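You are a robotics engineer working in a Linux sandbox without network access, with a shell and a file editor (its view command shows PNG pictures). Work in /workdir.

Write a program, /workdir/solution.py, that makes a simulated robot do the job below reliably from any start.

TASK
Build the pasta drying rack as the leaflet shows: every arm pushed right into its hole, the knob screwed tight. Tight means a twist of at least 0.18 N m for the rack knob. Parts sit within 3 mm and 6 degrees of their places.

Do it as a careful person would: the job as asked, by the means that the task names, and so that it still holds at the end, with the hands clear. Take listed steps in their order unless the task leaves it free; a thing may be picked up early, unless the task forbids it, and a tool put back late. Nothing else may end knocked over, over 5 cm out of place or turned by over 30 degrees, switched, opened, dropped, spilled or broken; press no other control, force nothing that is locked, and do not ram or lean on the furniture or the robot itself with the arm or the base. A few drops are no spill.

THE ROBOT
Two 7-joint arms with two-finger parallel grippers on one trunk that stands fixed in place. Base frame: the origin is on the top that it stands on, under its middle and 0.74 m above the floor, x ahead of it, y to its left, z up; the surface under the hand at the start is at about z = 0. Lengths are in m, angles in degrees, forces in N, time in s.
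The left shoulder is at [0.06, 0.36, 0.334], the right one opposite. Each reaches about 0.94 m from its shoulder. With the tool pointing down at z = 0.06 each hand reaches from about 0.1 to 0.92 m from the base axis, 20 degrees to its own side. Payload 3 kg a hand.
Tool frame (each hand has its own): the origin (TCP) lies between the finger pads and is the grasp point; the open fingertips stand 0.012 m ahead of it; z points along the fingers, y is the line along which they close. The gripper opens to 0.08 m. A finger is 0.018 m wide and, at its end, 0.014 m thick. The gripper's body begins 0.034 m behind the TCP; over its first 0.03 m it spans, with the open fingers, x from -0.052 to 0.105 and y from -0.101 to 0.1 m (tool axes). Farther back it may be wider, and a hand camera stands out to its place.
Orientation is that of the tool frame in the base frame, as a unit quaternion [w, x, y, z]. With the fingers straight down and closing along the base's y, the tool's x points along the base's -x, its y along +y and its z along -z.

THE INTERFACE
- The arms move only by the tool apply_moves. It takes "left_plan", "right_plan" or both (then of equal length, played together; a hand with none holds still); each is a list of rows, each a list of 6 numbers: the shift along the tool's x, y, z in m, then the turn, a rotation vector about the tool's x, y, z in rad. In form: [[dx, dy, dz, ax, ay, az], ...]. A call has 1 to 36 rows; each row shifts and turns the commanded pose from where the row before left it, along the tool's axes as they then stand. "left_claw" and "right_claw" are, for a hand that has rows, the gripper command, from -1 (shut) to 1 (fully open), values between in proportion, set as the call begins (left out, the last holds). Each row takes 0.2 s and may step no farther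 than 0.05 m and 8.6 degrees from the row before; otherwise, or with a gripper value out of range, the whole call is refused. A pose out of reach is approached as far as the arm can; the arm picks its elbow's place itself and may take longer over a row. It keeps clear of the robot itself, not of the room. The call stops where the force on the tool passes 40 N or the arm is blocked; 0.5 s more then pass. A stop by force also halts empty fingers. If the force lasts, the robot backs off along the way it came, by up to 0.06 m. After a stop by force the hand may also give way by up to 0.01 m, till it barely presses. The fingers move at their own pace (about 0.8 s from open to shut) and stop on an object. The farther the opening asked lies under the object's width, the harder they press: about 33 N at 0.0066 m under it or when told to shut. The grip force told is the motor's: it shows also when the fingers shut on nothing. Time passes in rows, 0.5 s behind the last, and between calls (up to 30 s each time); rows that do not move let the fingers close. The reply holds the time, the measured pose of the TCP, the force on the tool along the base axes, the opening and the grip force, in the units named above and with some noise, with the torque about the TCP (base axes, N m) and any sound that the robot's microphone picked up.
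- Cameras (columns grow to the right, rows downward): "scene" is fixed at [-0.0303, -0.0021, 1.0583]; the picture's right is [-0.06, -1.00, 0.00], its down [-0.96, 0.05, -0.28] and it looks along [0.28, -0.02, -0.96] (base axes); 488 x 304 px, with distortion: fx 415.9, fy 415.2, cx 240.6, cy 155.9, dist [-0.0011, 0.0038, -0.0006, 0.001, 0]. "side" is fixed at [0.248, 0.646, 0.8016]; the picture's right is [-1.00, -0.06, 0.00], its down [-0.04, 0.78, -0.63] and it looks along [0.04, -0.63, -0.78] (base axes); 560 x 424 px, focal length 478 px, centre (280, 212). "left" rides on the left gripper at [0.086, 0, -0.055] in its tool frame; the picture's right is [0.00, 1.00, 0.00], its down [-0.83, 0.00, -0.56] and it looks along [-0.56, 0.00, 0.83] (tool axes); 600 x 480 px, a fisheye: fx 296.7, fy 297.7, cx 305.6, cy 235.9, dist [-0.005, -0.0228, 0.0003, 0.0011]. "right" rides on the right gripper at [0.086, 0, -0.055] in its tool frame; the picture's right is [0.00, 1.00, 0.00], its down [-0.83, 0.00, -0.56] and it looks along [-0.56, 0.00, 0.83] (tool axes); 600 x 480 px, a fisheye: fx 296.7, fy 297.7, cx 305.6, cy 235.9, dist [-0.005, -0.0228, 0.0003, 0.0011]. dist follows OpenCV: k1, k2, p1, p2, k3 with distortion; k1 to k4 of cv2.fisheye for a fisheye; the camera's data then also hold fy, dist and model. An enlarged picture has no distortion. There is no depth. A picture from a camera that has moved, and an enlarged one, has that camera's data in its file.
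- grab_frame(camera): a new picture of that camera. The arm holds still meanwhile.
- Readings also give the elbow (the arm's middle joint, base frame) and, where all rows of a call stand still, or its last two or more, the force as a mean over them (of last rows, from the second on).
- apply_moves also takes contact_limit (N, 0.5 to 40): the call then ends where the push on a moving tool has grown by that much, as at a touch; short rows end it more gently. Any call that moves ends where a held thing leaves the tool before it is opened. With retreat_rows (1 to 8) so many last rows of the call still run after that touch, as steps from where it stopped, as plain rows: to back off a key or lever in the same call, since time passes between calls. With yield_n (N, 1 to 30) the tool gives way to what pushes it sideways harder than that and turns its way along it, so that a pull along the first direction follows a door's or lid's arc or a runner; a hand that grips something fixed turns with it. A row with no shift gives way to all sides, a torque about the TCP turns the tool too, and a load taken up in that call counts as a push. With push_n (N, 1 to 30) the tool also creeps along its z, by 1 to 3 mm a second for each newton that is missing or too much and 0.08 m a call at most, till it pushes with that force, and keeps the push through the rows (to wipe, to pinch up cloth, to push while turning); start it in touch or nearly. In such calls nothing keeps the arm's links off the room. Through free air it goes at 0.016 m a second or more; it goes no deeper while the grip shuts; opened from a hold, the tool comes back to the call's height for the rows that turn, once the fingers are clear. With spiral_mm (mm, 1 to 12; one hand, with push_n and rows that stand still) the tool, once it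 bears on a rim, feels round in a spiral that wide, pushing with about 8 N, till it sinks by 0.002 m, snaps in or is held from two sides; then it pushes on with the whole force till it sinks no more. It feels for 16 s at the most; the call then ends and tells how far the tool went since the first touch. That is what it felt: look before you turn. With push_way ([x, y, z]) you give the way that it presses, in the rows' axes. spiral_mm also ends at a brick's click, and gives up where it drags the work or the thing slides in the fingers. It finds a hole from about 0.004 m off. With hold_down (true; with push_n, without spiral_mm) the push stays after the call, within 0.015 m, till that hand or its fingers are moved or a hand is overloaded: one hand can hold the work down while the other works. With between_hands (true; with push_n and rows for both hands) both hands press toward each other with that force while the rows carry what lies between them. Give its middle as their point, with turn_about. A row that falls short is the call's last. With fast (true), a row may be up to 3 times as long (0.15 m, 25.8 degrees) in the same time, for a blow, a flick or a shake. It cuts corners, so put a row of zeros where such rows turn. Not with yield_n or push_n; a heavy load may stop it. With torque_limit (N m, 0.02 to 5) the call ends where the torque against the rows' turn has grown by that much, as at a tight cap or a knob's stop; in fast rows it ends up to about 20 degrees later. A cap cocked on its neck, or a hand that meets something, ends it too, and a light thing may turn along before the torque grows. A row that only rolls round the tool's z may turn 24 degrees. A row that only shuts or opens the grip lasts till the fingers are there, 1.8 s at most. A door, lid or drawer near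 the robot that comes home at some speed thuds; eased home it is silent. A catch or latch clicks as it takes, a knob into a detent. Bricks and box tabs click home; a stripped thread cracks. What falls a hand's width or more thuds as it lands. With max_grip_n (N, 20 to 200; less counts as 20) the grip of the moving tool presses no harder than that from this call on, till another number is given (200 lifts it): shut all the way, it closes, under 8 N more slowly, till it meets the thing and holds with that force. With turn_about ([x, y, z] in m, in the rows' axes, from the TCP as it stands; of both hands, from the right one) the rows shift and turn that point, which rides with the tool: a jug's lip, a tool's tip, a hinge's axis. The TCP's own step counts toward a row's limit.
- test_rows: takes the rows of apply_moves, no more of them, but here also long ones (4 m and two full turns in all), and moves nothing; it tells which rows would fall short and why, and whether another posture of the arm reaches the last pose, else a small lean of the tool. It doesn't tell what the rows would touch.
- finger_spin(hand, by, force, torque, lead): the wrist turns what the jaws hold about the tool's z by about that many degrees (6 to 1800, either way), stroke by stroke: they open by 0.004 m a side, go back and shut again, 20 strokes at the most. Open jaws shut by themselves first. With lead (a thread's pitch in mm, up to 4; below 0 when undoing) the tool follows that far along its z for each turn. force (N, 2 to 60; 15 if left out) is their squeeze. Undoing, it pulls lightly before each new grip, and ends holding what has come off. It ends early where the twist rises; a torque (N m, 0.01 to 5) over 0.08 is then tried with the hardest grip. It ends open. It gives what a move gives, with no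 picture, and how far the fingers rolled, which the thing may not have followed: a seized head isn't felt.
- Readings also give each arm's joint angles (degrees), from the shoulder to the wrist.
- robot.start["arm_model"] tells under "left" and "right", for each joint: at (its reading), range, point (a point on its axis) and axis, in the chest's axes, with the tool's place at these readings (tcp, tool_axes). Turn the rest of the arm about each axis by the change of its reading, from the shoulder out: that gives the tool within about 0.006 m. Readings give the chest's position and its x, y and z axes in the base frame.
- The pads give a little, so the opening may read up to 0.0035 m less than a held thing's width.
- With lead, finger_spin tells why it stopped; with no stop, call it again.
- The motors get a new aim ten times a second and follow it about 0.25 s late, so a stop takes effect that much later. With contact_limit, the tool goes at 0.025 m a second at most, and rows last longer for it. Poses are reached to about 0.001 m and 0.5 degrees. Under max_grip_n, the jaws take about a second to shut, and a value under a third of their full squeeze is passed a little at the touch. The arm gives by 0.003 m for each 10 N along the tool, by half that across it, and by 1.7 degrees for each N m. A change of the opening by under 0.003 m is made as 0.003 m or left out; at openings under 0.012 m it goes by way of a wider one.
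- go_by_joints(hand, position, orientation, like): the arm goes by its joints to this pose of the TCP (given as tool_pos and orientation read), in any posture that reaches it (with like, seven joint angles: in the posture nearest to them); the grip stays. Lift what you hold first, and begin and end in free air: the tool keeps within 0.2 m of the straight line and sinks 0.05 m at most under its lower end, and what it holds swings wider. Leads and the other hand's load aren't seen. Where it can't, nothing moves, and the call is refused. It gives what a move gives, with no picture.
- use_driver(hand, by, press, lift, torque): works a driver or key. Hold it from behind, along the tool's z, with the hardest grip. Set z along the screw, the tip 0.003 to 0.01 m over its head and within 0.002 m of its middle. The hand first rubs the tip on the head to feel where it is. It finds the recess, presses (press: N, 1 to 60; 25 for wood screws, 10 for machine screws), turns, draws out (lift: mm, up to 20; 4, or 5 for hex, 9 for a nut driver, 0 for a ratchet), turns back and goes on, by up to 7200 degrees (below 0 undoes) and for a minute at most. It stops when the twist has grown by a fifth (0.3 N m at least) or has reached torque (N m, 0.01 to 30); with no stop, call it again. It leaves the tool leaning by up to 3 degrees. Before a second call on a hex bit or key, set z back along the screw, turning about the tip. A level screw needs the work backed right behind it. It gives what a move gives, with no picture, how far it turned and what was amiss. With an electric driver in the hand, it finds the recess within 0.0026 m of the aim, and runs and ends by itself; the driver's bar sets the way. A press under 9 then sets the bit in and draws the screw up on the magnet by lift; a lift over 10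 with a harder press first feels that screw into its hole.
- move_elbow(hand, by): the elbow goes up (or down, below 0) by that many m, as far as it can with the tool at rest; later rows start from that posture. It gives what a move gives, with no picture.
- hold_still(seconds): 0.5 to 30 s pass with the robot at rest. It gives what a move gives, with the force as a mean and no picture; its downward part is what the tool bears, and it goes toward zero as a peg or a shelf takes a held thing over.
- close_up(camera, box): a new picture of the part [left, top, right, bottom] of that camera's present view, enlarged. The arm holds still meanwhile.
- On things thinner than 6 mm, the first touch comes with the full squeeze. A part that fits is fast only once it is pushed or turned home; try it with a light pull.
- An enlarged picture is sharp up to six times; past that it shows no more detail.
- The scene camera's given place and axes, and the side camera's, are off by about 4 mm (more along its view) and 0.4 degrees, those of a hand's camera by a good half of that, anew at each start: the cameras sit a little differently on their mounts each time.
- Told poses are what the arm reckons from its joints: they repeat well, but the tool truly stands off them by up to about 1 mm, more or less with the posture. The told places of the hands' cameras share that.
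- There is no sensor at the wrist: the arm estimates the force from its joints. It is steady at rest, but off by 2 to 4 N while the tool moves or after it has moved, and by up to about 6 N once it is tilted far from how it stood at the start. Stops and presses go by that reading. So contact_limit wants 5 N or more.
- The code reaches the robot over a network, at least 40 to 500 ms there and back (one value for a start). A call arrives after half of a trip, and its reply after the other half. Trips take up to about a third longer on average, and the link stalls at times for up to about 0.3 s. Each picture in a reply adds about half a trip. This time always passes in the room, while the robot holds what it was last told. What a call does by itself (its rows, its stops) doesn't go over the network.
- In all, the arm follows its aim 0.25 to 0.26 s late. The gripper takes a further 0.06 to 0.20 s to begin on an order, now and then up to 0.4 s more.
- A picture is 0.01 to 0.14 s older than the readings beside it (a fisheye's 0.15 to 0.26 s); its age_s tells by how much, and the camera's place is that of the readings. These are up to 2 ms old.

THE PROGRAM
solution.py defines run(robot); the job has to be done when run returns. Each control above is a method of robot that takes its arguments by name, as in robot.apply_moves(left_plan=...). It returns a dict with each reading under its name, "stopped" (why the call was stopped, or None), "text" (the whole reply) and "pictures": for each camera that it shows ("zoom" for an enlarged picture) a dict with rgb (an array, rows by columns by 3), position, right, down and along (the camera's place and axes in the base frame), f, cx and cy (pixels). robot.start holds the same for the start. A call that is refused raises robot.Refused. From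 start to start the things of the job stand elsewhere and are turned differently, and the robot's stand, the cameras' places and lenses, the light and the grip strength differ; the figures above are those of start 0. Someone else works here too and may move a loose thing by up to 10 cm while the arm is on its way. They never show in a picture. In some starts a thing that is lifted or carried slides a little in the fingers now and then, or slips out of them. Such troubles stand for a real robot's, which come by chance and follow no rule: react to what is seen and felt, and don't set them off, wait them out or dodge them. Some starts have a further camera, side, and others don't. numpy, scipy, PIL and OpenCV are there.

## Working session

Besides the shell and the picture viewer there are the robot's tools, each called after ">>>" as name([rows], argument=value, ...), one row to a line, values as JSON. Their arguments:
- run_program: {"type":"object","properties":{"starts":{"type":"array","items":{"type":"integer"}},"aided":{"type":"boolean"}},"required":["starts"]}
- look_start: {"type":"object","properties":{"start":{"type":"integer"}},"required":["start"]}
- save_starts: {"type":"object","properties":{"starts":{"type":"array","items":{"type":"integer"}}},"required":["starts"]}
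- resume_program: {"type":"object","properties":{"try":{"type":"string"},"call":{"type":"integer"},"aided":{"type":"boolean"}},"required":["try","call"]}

Start 0 reads:
time: 0.0
left_tool_pos: [0.4924, 0.3056, 0.3468]
left_orientation: [0.0, -0.001, 1.0, 0.0]
left_force: [0.0, 0.0, 0.0]
left_moment: [0.0, 0.0, 0.0]
left_width: 0.0799
left_gripper_force: 0.0
left_joint angles: [4.6, -20.0, 2.4, 137.6, 0.9, 62.3, 6.5]
left_elbow: [0.0291, 0.3591, 0.6589]
right_tool_pos: [0.549, -0.1097, 0.2674]
right_orientation: [0.0, 0.0, 1.0, 0.0]
right_force: [0.0, 0.0, 0.0]
right_moment: [0.0, 0.0, 0.0]
right_width: 0.0799
right_gripper_force: 0.1
right_joint angles: [22.5, 4.4, 4.7, 123.2, -0.5, 52.5, 27.4]
right_elbow: [0.1561, -0.313, 0.643]
chest position: [0.0001, 0.0, 0.3341]
chest axes: [[1.0, 0.0004, 0.0], [-0.0004, 1.0, 0.0], [0.0, 0.0, 1.0]]
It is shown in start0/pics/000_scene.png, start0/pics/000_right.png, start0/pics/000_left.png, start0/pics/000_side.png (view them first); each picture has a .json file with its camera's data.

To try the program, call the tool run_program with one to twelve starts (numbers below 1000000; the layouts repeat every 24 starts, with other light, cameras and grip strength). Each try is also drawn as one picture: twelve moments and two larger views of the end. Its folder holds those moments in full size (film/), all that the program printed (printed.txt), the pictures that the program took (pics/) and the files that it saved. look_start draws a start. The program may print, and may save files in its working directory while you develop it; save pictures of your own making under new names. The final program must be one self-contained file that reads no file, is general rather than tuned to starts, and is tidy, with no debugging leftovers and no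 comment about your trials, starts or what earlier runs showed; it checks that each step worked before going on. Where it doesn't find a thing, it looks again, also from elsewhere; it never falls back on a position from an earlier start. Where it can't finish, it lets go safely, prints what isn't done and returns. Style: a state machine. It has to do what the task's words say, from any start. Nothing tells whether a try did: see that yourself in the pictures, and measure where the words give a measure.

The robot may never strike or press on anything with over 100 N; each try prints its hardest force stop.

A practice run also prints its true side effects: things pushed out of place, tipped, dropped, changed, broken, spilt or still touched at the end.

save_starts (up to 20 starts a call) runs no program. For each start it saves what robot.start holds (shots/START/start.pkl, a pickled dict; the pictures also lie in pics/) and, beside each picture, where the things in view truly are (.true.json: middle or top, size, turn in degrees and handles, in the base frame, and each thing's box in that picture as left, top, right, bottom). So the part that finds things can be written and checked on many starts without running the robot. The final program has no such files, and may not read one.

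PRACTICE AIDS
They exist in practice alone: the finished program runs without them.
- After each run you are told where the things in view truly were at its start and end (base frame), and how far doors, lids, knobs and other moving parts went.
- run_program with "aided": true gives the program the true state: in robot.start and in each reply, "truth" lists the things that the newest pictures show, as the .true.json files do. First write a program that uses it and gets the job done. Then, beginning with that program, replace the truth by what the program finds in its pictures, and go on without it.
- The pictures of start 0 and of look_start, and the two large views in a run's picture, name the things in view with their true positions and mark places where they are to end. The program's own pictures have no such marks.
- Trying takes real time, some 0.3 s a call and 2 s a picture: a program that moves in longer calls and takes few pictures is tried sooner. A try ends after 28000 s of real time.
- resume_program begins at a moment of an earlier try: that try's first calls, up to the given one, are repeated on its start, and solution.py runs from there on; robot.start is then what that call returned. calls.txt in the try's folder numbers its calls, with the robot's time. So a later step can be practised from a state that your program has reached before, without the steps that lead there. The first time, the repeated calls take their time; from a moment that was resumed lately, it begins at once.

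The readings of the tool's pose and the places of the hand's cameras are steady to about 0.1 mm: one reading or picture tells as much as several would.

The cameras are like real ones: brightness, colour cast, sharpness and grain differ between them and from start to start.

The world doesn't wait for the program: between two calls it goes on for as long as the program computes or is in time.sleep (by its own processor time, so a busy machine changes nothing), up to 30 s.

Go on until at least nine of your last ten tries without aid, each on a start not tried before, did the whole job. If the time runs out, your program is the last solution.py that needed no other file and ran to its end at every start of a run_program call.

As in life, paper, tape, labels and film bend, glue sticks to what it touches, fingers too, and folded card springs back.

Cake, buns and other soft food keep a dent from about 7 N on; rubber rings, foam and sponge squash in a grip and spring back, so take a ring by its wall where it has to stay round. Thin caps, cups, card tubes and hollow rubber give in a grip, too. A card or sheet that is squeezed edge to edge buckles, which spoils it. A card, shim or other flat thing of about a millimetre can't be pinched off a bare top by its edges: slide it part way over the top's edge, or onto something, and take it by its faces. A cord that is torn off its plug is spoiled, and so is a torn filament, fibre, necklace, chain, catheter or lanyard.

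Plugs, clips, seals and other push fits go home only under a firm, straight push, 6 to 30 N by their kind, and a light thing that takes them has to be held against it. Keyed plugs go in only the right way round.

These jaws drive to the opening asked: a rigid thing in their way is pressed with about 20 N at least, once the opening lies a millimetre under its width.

```bash
cd /workdir; ls -laR . | head -50; cat start0/pics/*.json; nproc; python3 -c "import cv2, scipy, numpy; print(cv2.__version__, scipy.__version__, numpy.__version__)"
```

```text
.:
total 16
drwxr-xr-x  4 agent agent 4096 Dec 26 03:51 .
drwxr-xr-x 22 root  root  4096 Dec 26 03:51 ..
drwxr-xr-x  2 agent agent 4096 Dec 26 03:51 pics
drwxr-xr-x  3 agent agent 4096 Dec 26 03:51 start0

./pics:
total 8
drwxr-xr-x 2 agent agent 4096 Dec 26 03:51 .
drwxr-xr-x 4 agent agent 4096 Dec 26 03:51 ..

./start0:
total 12
drwxr-xr-x 3 agent agent 4096 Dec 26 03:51 .
drwxr-xr-x 4 agent agent 4096 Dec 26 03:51 ..
drwxr-xr-x 2 agent agent 4096 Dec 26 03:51 pics

./start0/pics:
total 1396
drwxr-xr-x 2 agent agent   4096 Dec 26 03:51 .
drwxr-xr-x 3 agent agent   4096 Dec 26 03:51 ..
-rw-r--r-- 1 agent agent    271 Jan  1  1970 000_left.json
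-rw-r--r-- 1 agent agent 352009 Jan  1  1970 000_left.png
-rw-r--r-- 1 agent agent    272 Jan  1  1970 000_right.json
-rw-r--r-- 1 agent agent 407686 Jan  1  1970 000_right.png
-rw-r--r-- 1 agent agent    276 Jan  1  1970 000_scene.json
-rw-r--r-- 1 agent agent 255324 Jan  1  1970 000_scene.png
-rw-r--r-- 1 agent agent    196 Jan  1  1970 000_side.json
-rw-r--r-- 1 agent agent 383329 Jan  1  1970 000_side.png
{"position": [0.4066, 0.3049, 0.4026], "right": [0.0007, 1.0, -0.0003], "down": [0.8271, -0.0004, 0.562], "along": [0.562, -0.0006, -0.8271], "f": 296.7, "cx": 305.6, "cy": 235.9, "fy": 297.7, "dist": [-0.005, -0.0228, 0.0003, 0.0011], "model": "fisheye", "age_s": 0.183}{"position": [0.4639, -0.1092, 0.322], "right": [0.001, 1.0, -0.0008], "down": [0.8271, -0.0003, 0.5621], "along": [0.5621, -0.0012, -0.8271], "f": 296.7, "cx": 305.6, "cy": 235.9, "fy": 297.7, "dist": [-0.005, -0.0228, 0.0003, 0.0011], "model": "fisheye", "age_s": 0.245}{"position": [-0.0303, -0.0021, 1.0583], "right": [-0.057, -0.9984, 0.0], "down": [-0.9581, 0.0547, -0.281], "along": [0.2806, -0.016, -0.9597], "f": 415.9, "cx": 240.6, "cy": 155.9, "fy": 415.2, "dist": [-0.0011, 0.0038, -0.0006, 0.001, 0], "model": "radial", "age_s": 0.083}{"position": [0.248, 0.646, 0.8016], "right": [-0.9983, -0.0578, 0.0], "down": [-0.045, 0.7758, -0.6294], "along": [0.0364, -0.6283, -0.7771], "f": 477.6, "cx": 280.0, "cy": 212.0, "age_s": 0.107}2
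4.12.0 1.16.1 2.3.5
```

View /workdir/start0/pics/000_scene.png

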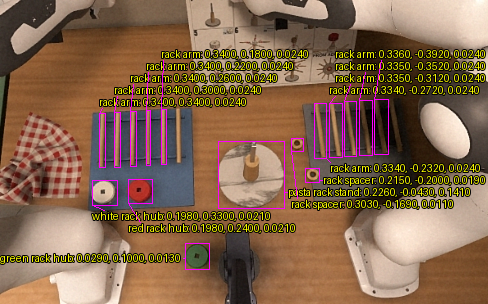

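View /workdir/start0/pics/000_right.png

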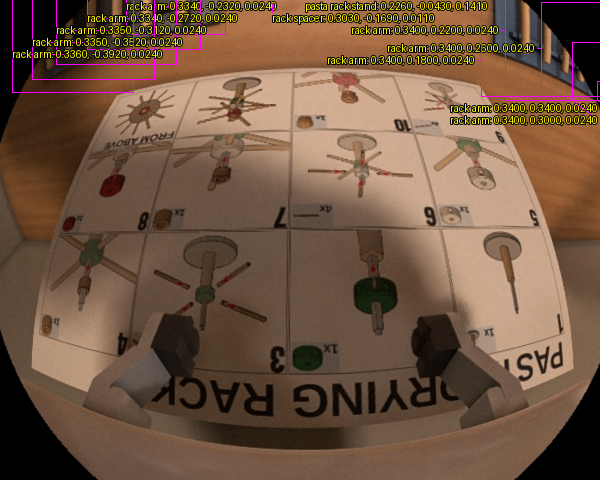

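View /workdir/start0/pics/000_left.png

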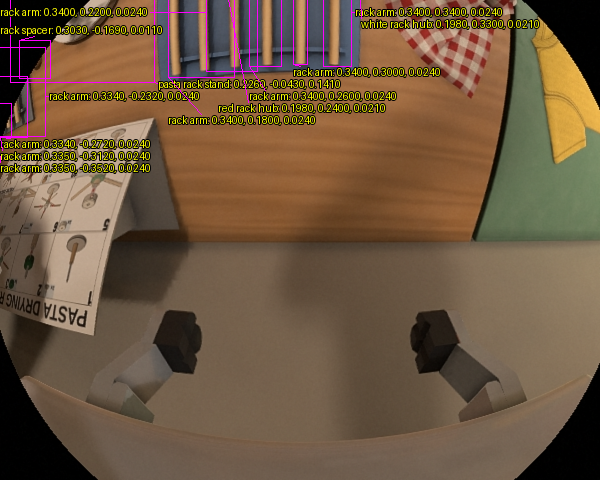

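View /workdir/start0/pics/000_side.png

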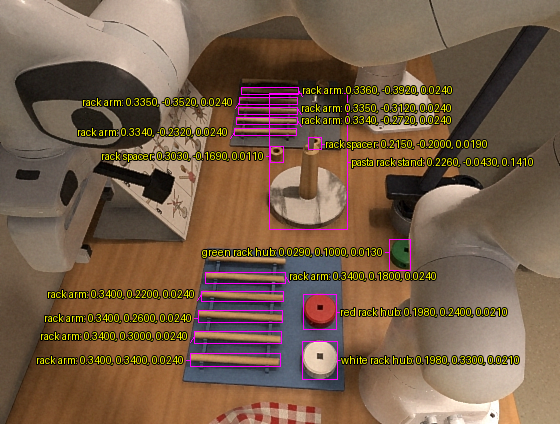

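>>> save_starts(starts=[0,1,2,3,4,5,6,7,8,9,10,11])

```text
shots/0: start.pkl, pics/000_scene.true.json, pics/000_right.true.json, pics/000_left.true.json, pics/000_side.true.json
shots/1: start.pkl, pics/000_scene.true.json, pics/000_right.true.json, pics/000_left.true.json, pics/000_side.true.json
shots/2: start.pkl, pics/000_scene.true.json, pics/000_right.true.json, pics/000_left.true.json, pics/000_side.true.json
shots/3: start.pkl, pics/000_scene.true.json, pics/000_right.true.json, pics/000_left.true.json, pics/000_side.true.json
shots/4: start.pkl, pics/000_scene.true.json, pics/000_right.true.json, pics/000_left.true.json, pics/000_side.true.json
shots/5: start.pkl, pics/000_scene.true.json, pics/000_right.true.json, pics/000_left.true.json, pics/000_side.true.json
shots/6: start.pkl, pics/000_scene.true.json, pics/000_right.true.json, pics/000_left.true.json, pics/000_side.true.json
shots/7: start.pkl, pics/000_scene.true.json, pics/000_right.true.json, pics/000_left.true.json, pics/000_side.true.json
shots/8: start.pkl, pics/000_scene.true.json, pics/000_right.true.json, pics/000_left.true.json, pics/000_side.true.json
shots/9: start.pkl, pics/000_scene.true.json, pics/000_right.true.json, pics/000_left.true.json, pics/000_side.true.json
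shots/10: start.pkl, pics/000_scene.true.json, pics/000_right.true.json, pics/000_left.true.json, pics/000_side.true.json
shots/11: start.pkl, pics/000_scene.true.json, pics/000_right.true.json, pics/000_left.true.json, pics/000_side.true.json
```

>>> save_starts(starts=[12,13,14,15,16,17,18,19,20,21,22,23])

```text
shots/12: start.pkl, pics/000_scene.true.json, pics/000_right.true.json, pics/000_left.true.json, pics/000_side.true.json
shots/13: start.pkl, pics/000_scene.true.json, pics/000_right.true.json, pics/000_left.true.json, pics/000_side.true.json
shots/14: start.pkl, pics/000_scene.true.json, pics/000_right.true.json, pics/000_left.true.json, pics/000_side.true.json
shots/15: start.pkl, pics/000_scene.true.json, pics/000_right.true.json, pics/000_left.true.json, pics/000_side.true.json
shots/16: start.pkl, pics/000_scene.true.json, pics/000_right.true.json, pics/000_left.true.json, pics/000_side.true.json
shots/17: start.pkl, pics/000_scene.true.json, pics/000_right.true.json, pics/000_left.true.json, pics/000_side.true.json
shots/18: start.pkl, pics/000_scene.true.json, pics/000_right.true.json, pics/000_left.true.json, pics/000_side.true.json
shots/19: start.pkl, pics/000_scene.true.json, pics/000_right.true.json, pics/000_left.true.json, pics/000_side.true.json
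shots/20: start.pkl, pics/000_scene.true.json, pics/000_right.true.json, pics/000_left.true.json, pics/000_side.true.json
shots/21: start.pkl, pics/000_scene.true.json, pics/000_right.true.json, pics/000_left.true.json, pics/000_side.true.json
shots/22: start.pkl, pics/000_scene.true.json, pics/000_right.true.json, pics/000_left.true.json, pics/000_side.true.json
shots/23: start.pkl, pics/000_scene.true.json, pics/000_right.true.json, pics/000_left.true.json, pics/000_side.true.json
```

```bash
cd /workdir; ls shots/0 shots/0/pics; cat shots/0/pics/000_scene.true.json; python3 -c "
import pickle
d=pickle.load(open('shots/0/start.pkl','rb'))
for k,v in d.items():
    if k=='pictures':
        for c,p in v.items(): print(c,{kk:(vv if kk!='rgb' else vv.shape) for kk,vv in p.items()})
    else: print(k,':',v)
"
```

```text
shots/0:
pics
start.pkl

shots/0/pics:
000_left.json
000_left.png
000_left.true.json
000_right.json
000_right.png
000_right.true.json
000_scene.json
000_scene.png
000_scene.true.json
000_side.json
000_side.png
000_side.true.json
{"time_s": 0.0, "things": [{"name": "pasta rack stand", "centre": [0.226, -0.043, 0.141], "size": [0.17, 0.17, 0.281], "yaw": 176.0, "tilt": 0, "foot_top_z": [0.0, 0.281], "box": [218, 141, 284, 208]}, {"name": "green rack hub", "centre": [0.029, 0.1, 0.013], "size": [0.058, 0.058, 0.026], "yaw": -106.0, "tilt": 0, "foot_top_z": [0.0, 0.026], "box": [185, 243, 209, 269]}, {"name": "rack arm", "centre": [0.34, 0.34, 0.024], "size": [0.15, 0.012, 0.012], "yaw": 0.0, "tilt": 0, "foot_top_z": [0.018, 0.03], "box": [99, 113, 105, 167]}, {"name": "rack arm", "centre": [0.334, -0.232, 0.024], "size": [0.15, 0.012, 0.012], "yaw": 1.0, "tilt": 0, "foot_top_z": [0.018, 0.03], "box": [314, 103, 326, 158]}, {"name": "rack arm", "centre": [0.34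, 0.3, 0.024], "size": [0.15, 0.012, 0.012], "yaw": 0.0, "tilt": 0, "foot_top_z": [0.018, 0.03], "box": [114, 112, 120, 167]}, {"name": "rack arm", "centre": [0.334, -0.272, 0.024], "size": [0.15, 0.012, 0.012], "yaw": 1.0, "tilt": 0, "foot_top_z": [0.018, 0.03], "box": [329, 103, 342, 157]}, {"name": "rack spacer", "centre": [0.215, -0.2, 0.019], "size": [0.03, 0.03, 0.022], "yaw": -124.0, "tilt": 0, "foot_top_z": [0.008, 0.03], "box": [305, 168, 319, 182]}, {"name": "white rack hub", "centre": [0.198, 0.33, 0.021], "size": [0.058, 0.058, 0.026], "yaw": -60.0, "tilt": 0, "foot_top_z": [0.008, 0.034], "box": [92, 180, 117, 205]}, {"name": "rack arm", "centre": [0.34, 0.26, 0.024], "size": [0.15, 0.012, 0.012], "yaw": 0.0, "tilt": 0, "foot_top_z": [0.018, 0.03], "box": [130, 111, 136, 166]}, {"name": "rack arm", "centre": [0.335, -0.312, 0.024], "size": [0.15, 0.012, 0.012], "yaw": 1.0, "tilt": 0, "foot_top_z": [0.018, 0.03], "box": [344, 101, 356, 156]}, {"name": "rack arm", "centre": [0.34, 0.22, 0.024], "size": [0.15, 0.012, 0.012], "yaw": 0.0, "tilt": 0, "foot_top_z": [0.018, 0.03], "box": [146, 110, 150, 165]}, {"name": "rack arm", "centre": [0.335, -0.352, 0.024], "size": [0.15, 0.012, 0.012], "yaw": 1.0, "tilt": 0, "foot_top_z": [0.018, 0.03], "box": [359, 100, 372, 155]}, {"name": "rack spacer", "centre": [0.303, -0.169, 0.011], "size": [0.03, 0.03, 0.022], "yaw": 6.0, "tilt": 0, "foot_top_z": [0.0, 0.022], "box": [291, 138, 303, 151]}, {"name": "red rack hub", "centre": [0.198, 0.24, 0.021], "size": [0.058, 0.058, 0.026], "yaw": -30.0, "tilt": 0, "foot_top_z": [0.008, 0.034], "box": [128, 179, 152, 203]}, {"name": "rack arm", "centre": [0.34, 0.18, 0.024], "size": [0.15, 0.012, 0.012], "yaw": 0.0, "tilt": 0, "foot_top_z": [0.018, 0.03], "box": [161, 109, 166, 164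]}, {"name": "rack arm", "centre": [0.336, -0.392, 0.024], "size": [0.15, 0.012, 0.012], "yaw": 1.0, "tilt": 0, "foot_top_z": [0.018, 0.03], "box": [374, 99, 388, 154]}]}stopped : None
text : time: 0.0
left_tool_pos: [0.4924, 0.3056, 0.3468]
left_orientation: [0.0, -0.001, 1.0, 0.0]
left_force: [0.0, 0.0, 0.0]
left_moment: [0.0, 0.0, 0.0]
left_width: 0.0799
left_gripper_force: 0.0
left_joint angles: [4.6, -20.0, 2.4, 137.6, 0.9, 62.3, 6.5]
left_elbow: [0.0291, 0.3591, 0.6589]
right_tool_pos: [0.549, -0.1097, 0.2674]
right_orientation: [0.0, 0.0, 1.0, 0.0]
right_force: [0.0, 0.0, 0.0]
right_moment: [0.0, 0.0, 0.0]
right_width: 0.0799
right_gripper_force: 0.1
right_joint angles: [22.5, 4.4, 4.7, 123.2, -0.5, 52.5, 27.4]
right_elbow: [0.1561, -0.313, 0.643]
chest position: [0.0001, 0.0, 0.3341]
chest axes: [[1.0, 0.0004, 0.0], [-0.0004, 1.0, 0.0], [0.0, 0.0, 1.0]]
time : 0.0
left_tool_pos : [0.4924, 0.3056, 0.3468]
left_orientation : [0.0, -0.001, 1.0, 0.0]
left_force : [0.0, 0.0, 0.0]
left_moment : [0.0, 0.0, 0.0]
left_width : 0.0799
left_gripper_force : 0.0
left_joint angles : [4.6, -20.0, 2.4, 137.6, 0.9, 62.3, 6.5]
left_elbow : [0.0291, 0.3591, 0.6589]
right_tool_pos : [0.549, -0.1097, 0.2674]
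right_orientation : [0.0, 0.0, 1.0, 0.0]
right_force : [0.0, 0.0, 0.0]
right_moment : [0.0, 0.0, 0.0]
right_width : 0.0799
right_gripper_force : 0.1
right_joint angles : [22.5, 4.4, 4.7, 123.2, -0.5, 52.5, 27.4]
right_elbow : [0.1561, -0.313, 0.643]
chest position : [0.0001, 0.0, 0.3341]
chest axes : [[1.0, 0.0004, 0.0], [-0.0004, 1.0, 0.0], [0.0, 0.0, 1.0]]
scene {'position': array([-0.0303, -0.0021,  1.0583]), 'right': array([-0.057 , -0.9984,  0.    ]), 'down': array([-0.9581,  0.0547, -0.281 ]), 'along': array([ 0.2806, -0.016 , -0.9597]), 'f': 415.9, 'cx': 240.6, 'cy': 155.9, 'fy': 415.2, 'dist': array([-0.0011,  0.0038, -0.0006,  0.001 ,  0.    ]), 'model': 'radial', 'age_s': 0.083, 'rgb': (304, 488, 3)}
right {'position': array([ 0.4639, -0.1092,  0.322 ]), 'right': array([ 1.e-03,  1.e+00, -8.e-04]), 'down': array([ 8.271e-01, -3.000e-04,  5.621e-01]), 'along': array([ 0.5621, -0.0012, -0.8271]), 'f': 296.7, 'cx': 305.6, 'cy': 235.9, 'fy': 297.7, 'dist': array([-0.005 , -0.0228,  0.0003,  0.0011]), 'model': 'fisheye', 'age_s': 0.245, 'rgb': (480, 600, 3)}
left {'position': array([0.4066, 0.3049, 0.4026]), 'right': array([ 7.e-04,  1.e+00, -3.e-04]), 'down': array([ 8.271e-01, -4.000e-04,  5.620e-01]), 'along': array([ 5.620e-01, -6.000e-04, -8.271e-01]), 'f': 296.7, 'cx': 305.6, 'cy': 235.9, 'fy': 297.7, 'dist': array([-0.005 , -0.0228,  0.0003,  0.0011]), 'model': 'fisheye', 'age_s': 0.183, 'rgb': (480, 600, 3)}
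side {'position': array([0.248 , 0.646 , 0.8016]), 'right': array([-0.9983, -0.0578,  0.    ]), 'down': array([-0.045 ,  0.7758, -0.6294]), 'along': array([ 0.0364, -0.6283, -0.7771]), 'f': 477.6, 'cx': 280.0, 'cy': 212.0, 'age_s': 0.107, 'rgb': (424, 560, 3)}
arm_model : {'left': {'at': [4.63, -19.98, 2.4, 137.64, 0.94, 62.33, 6.48], 'range': [[-164.0, 164.0], [-99.0, 99.0], [-164.0, 164.0], [6.0, 174.0], [-164.0, 164.0], [-33.0, 179.0], [-209.0, 119.0]], 'point': [[0.06, 0.36, 0.0], [0.06, 0.36, 0.0], [-0.0476, 0.3687, 0.297], [0.0293, 0.359, 0.3252], [0.4051, 0.3152, 0.2199], [0.4051, 0.3152, 0.2199], [0.4926, 0.3053, 0.1129]], 'axis': [[0.0, 0.0, -1.0], [0.0807, 0.9967, 0.0], [0.3406, -0.0276, -0.9398], [0.1198, 0.9927, 0.0143], [-0.88, 0.0995, 0.4645], [0.1122, 0.9937, -0.0003], [0.0002, 0.0003, 1.0]], 'slides': [False, False, False, False, False, False, False], 'tcp': [0.4925, 0.3053, 0.0129], 'tool_axes': [[-1.0, -0.0007, 0.0002], [-0.0007, 1.0, -0.0003], [-0.0002, -0.0003, -1.0]]}, 'right': {'at': [22.48, 4.38, 4.67, 123.15, -0.47, 52.5, 27.4], 'range': [[-164.0, 164.0], [-99.0, 99.0], [-164.0, 164.0], [6.0, 174.0], [-164.0, 164.0], [-33.0, 179.0], [-209.0, 119.0]], 'point': [[0.06, -0.36, 0.0], [0.06, -0.36, 0.0], [0.0823, -0.3508, 0.3151], [0.1555, -0.3132, 0.3088], [0.4708, -0.1504, 0.1404], [0.4708, -0.1504, 0.1404], [0.5488, -0.1099, 0.0333]], 'axis': [[0.0, 0.0, 1.0], [-0.3824, 0.924, 0.0], [0.0706, 0.0292, 0.9971], [-0.4561, 0.8899, 0.0062], [0.7041, 0.3652, -0.6091], [-0.4606, 0.8876, -0.0002], [-0.0003, -0.0004, -1.0]], 'slides': [False, False, False, False, False, False, False], 'tcp': [0.5488, -0.11, -0.0667], 'tool_axes': [[-1.0, -0.0003, 0.0003], [-0.0003, 1.0, -0.0004], [-0.0003, -0.0004, -1.0]]}}
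```

```bash
cd /workdir; mkdir -p dev; cat > dev/mont.py <<'E'
import pickle, numpy as np, cv2, sys
for part,(a,b) in enumerate([(0,12),(12,24)]):
    ims=[]
    for s in range(a,b):
        d=pickle.load(open(f'shots/{s}/start.pkl','rb'))
        im=d['pictures']['scene']['rgb'].copy()
        print(s, {c:p['rgb'].shape for c,p in d['pictures'].items()}, d['left_tool_pos'], d['right_tool_pos'], d['pictures']['scene']['position'], d['pictures']['scene']['f'])
        im=cv2.resize(im,(610,380),interpolation=cv2.INTER_CUBIC)
        cv2.putText(im,str(s),(5,25),0,0.9,(255,255,0),2)
        ims.append(im)
    M=np.vstack([np.hstack(ims[i:i+3]) for i in range(0,12,3)])
    cv2.imwrite(f'dev/m{part}.png',M[...,::-1])
E
python3 dev/mont.py
```

```text
0 {'scene': (304, 488, 3), 'right': (480, 600, 3), 'left': (480, 600, 3), 'side': (424, 560, 3)} [0.4924, 0.3056, 0.3468] [0.549, -0.1097, 0.2674] [-0.0303 -0.0021  1.0583] 415.9
1 {'scene': (304, 488, 3), 'right': (480, 600, 3), 'left': (480, 600, 3), 'side': (424, 560, 3)} [0.4199, 0.4116, 0.3537] [0.5266, -0.016, 0.2738] [-0.0331  0.0062  1.0593] 415.9
2 {'scene': (304, 488, 3), 'right': (480, 600, 3), 'left': (480, 600, 3), 'side': (424, 560, 3)} [0.5594, 0.135, 0.3096] [0.4928, -0.3385, 0.3042] [0.0249 0.124  1.045 ] 326.0
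3 {'scene': (304, 488, 3), 'right': (480, 600, 3), 'left': (480, 600, 3), 'side': (424, 560, 3)} [0.4783, 0.4719, 0.2801] [0.5132, 0.0173, 0.2698] [-0.086  -0.0686  1.0546] 342.4
4 {'scene': (304, 488, 3), 'right': (480, 600, 3), 'left': (480, 600, 3), 'side': (424, 560, 3)} [0.5667, 0.161, 0.365] [0.4876, -0.1922, 0.3] [4.5000e-02 2.0000e-04 1.1048e+00] 379.9
5 {'scene': (304, 488, 3), 'right': (480, 600, 3), 'left': (480, 600, 3), 'side': (424, 560, 3)} [0.5352, 0.2976, 0.2854] [0.6421, -0.1619, 0.3359] [-0.0228  0.0067  1.028 ] 307.0
6 {'scene': (304, 488, 3), 'right': (480, 600, 3), 'left': (480, 600, 3), 'side': (424, 560, 3)} [0.4878, 0.1638, 0.3608] [0.4697, -0.2124, 0.3684] [ 0.2752 -0.2811  1.4885] 415.9
7 {'scene': (304, 488, 3), 'right': (480, 600, 3), 'left': (480, 600, 3), 'side': (424, 560, 3)} [0.5357, 0.2262, 0.2663] [0.6075, -0.3293, 0.3258] [-6.0000e-04  2.1800e-02  1.0265e+00] 315.2
8 {'scene': (304, 488, 3), 'right': (480, 600, 3), 'left': (480, 600, 3), 'side': (424, 560, 3)} [0.5348, 0.166, 0.3004] [0.5297, -0.241, 0.339] [-0.0327  0.0103  1.0413] 415.9
9 {'scene': (304, 488, 3), 'right': (480, 600, 3), 'left': (480, 600, 3), 'side': (424, 560, 3)} [0.4769, 0.2917, 0.339] [0.618, -0.2097, 0.2991] [0.0977 0.0069 1.0881] 415.9
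10 {'scene': (304, 488, 3), 'right': (480, 600, 3), 'left': (480, 600, 3), 'side': (424, 560, 3)} [0.4934, 0.3843, 0.3665] [0.6363, -0.1776, 0.3028] [0.0998 0.2179 1.0625] 308.2
11 {'scene': (304, 488, 3), 'right': (480, 600, 3), 'left': (480, 600, 3), 'side': (424, 560, 3)} [0.5973, 0.2763, 0.2643] [0.5547, -0.2493, 0.2924] [-0.0993 -0.021   0.8926] 198.8
12 {'scene': (304, 488, 3), 'right': (480, 600, 3), 'left': (480, 600, 3), 'side': (424, 560, 3)} [0.4517, 0.2649, 0.3394] [0.6342, -0.1499, 0.3555] [0.0246 0.0229 1.0629] 383.8
13 {'scene': (304, 488, 3), 'right': (480, 600, 3), 'left': (480, 600, 3), 'side': (424, 560, 3)} [0.6314, 0.2286, 0.3123] [0.5501, -0.2897, 0.3024] [-0.0996 -0.015   0.8908] 222.8
14 {'scene': (304, 488, 3), 'right': (480, 600, 3), 'left': (480, 600, 3), 'side': (424, 560, 3)} [0.5757, -0.0275, 0.3634] [0.33, -0.4634, 0.3184] [ 0.291  -0.0581  1.098 ] 316.4
15 {'scene': (304, 488, 3), 'right': (480, 600, 3), 'left': (480, 600, 3), 'side': (424, 560, 3)} [0.6241, 0.1496, 0.2625] [0.5649, -0.3701, 0.3689] [0.0541 0.047  1.0795] 359.7
16 {'scene': (304, 488, 3), 'right': (480, 600, 3), 'left': (480, 600, 3), 'side': (424, 560, 3)} [0.538, 0.1491, 0.307] [0.614, -0.2587, 0.345] [ 0.0021 -0.0477  1.0538] 402.5
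17 {'scene': (304, 488, 3), 'right': (480, 600, 3), 'left': (480, 600, 3), 'side': (424, 560, 3)} [0.4307, 0.4564, 0.2766] [0.6013, 0.0401, 0.2831] [-0.0963  0.0053  0.8923] 196.3
18 {'scene': (304, 488, 3), 'right': (480, 600, 3), 'left': (480, 600, 3), 'side': (424, 560, 3)} [0.517, 0.4287, 0.3256] [0.4851, -0.0079, 0.335] [0.0122 0.0192 1.1291] 415.9
19 {'scene': (304, 488, 3), 'right': (480, 600, 3), 'left': (480, 600, 3), 'side': (424, 560, 3)} [0.4117, 0.3307, 0.3556] [0.6032, -0.1361, 0.3074] [-0.0476 -0.048   1.0331] 415.9
20 {'scene': (304, 488, 3), 'right': (480, 600, 3), 'left': (480, 600, 3), 'side': (424, 560, 3)} [0.6524, 0.2155, 0.3568] [0.565, -0.3739, 0.3687] [0.0726 0.0248 1.1071] 368.3
21 {'scene': (304, 488, 3), 'right': (480, 600, 3), 'left': (480, 600, 3), 'side': (424, 560, 3)} [0.5137, 0.2256, 0.3431] [0.529, -0.2739, 0.3119] [0.075  0.1648 1.0291] 318.7
22 {'scene': (304, 488, 3), 'right': (480, 600, 3), 'left': (480, 600, 3), 'side': (424, 560, 3)} [0.4546, 0.3492, 0.3679] [0.6254, -0.1408, 0.3448] [-0.1235  0.17    1.3922] 415.9
23 {'scene': (304, 488, 3), 'right': (480, 600, 3), 'left': (480, 600, 3), 'side': (424, 560, 3)} [0.4789, 0.0767, 0.3657] [0.4576, -0.2576, 0.3437] [-0.0014  0.0911  1.0545] 398.1
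```

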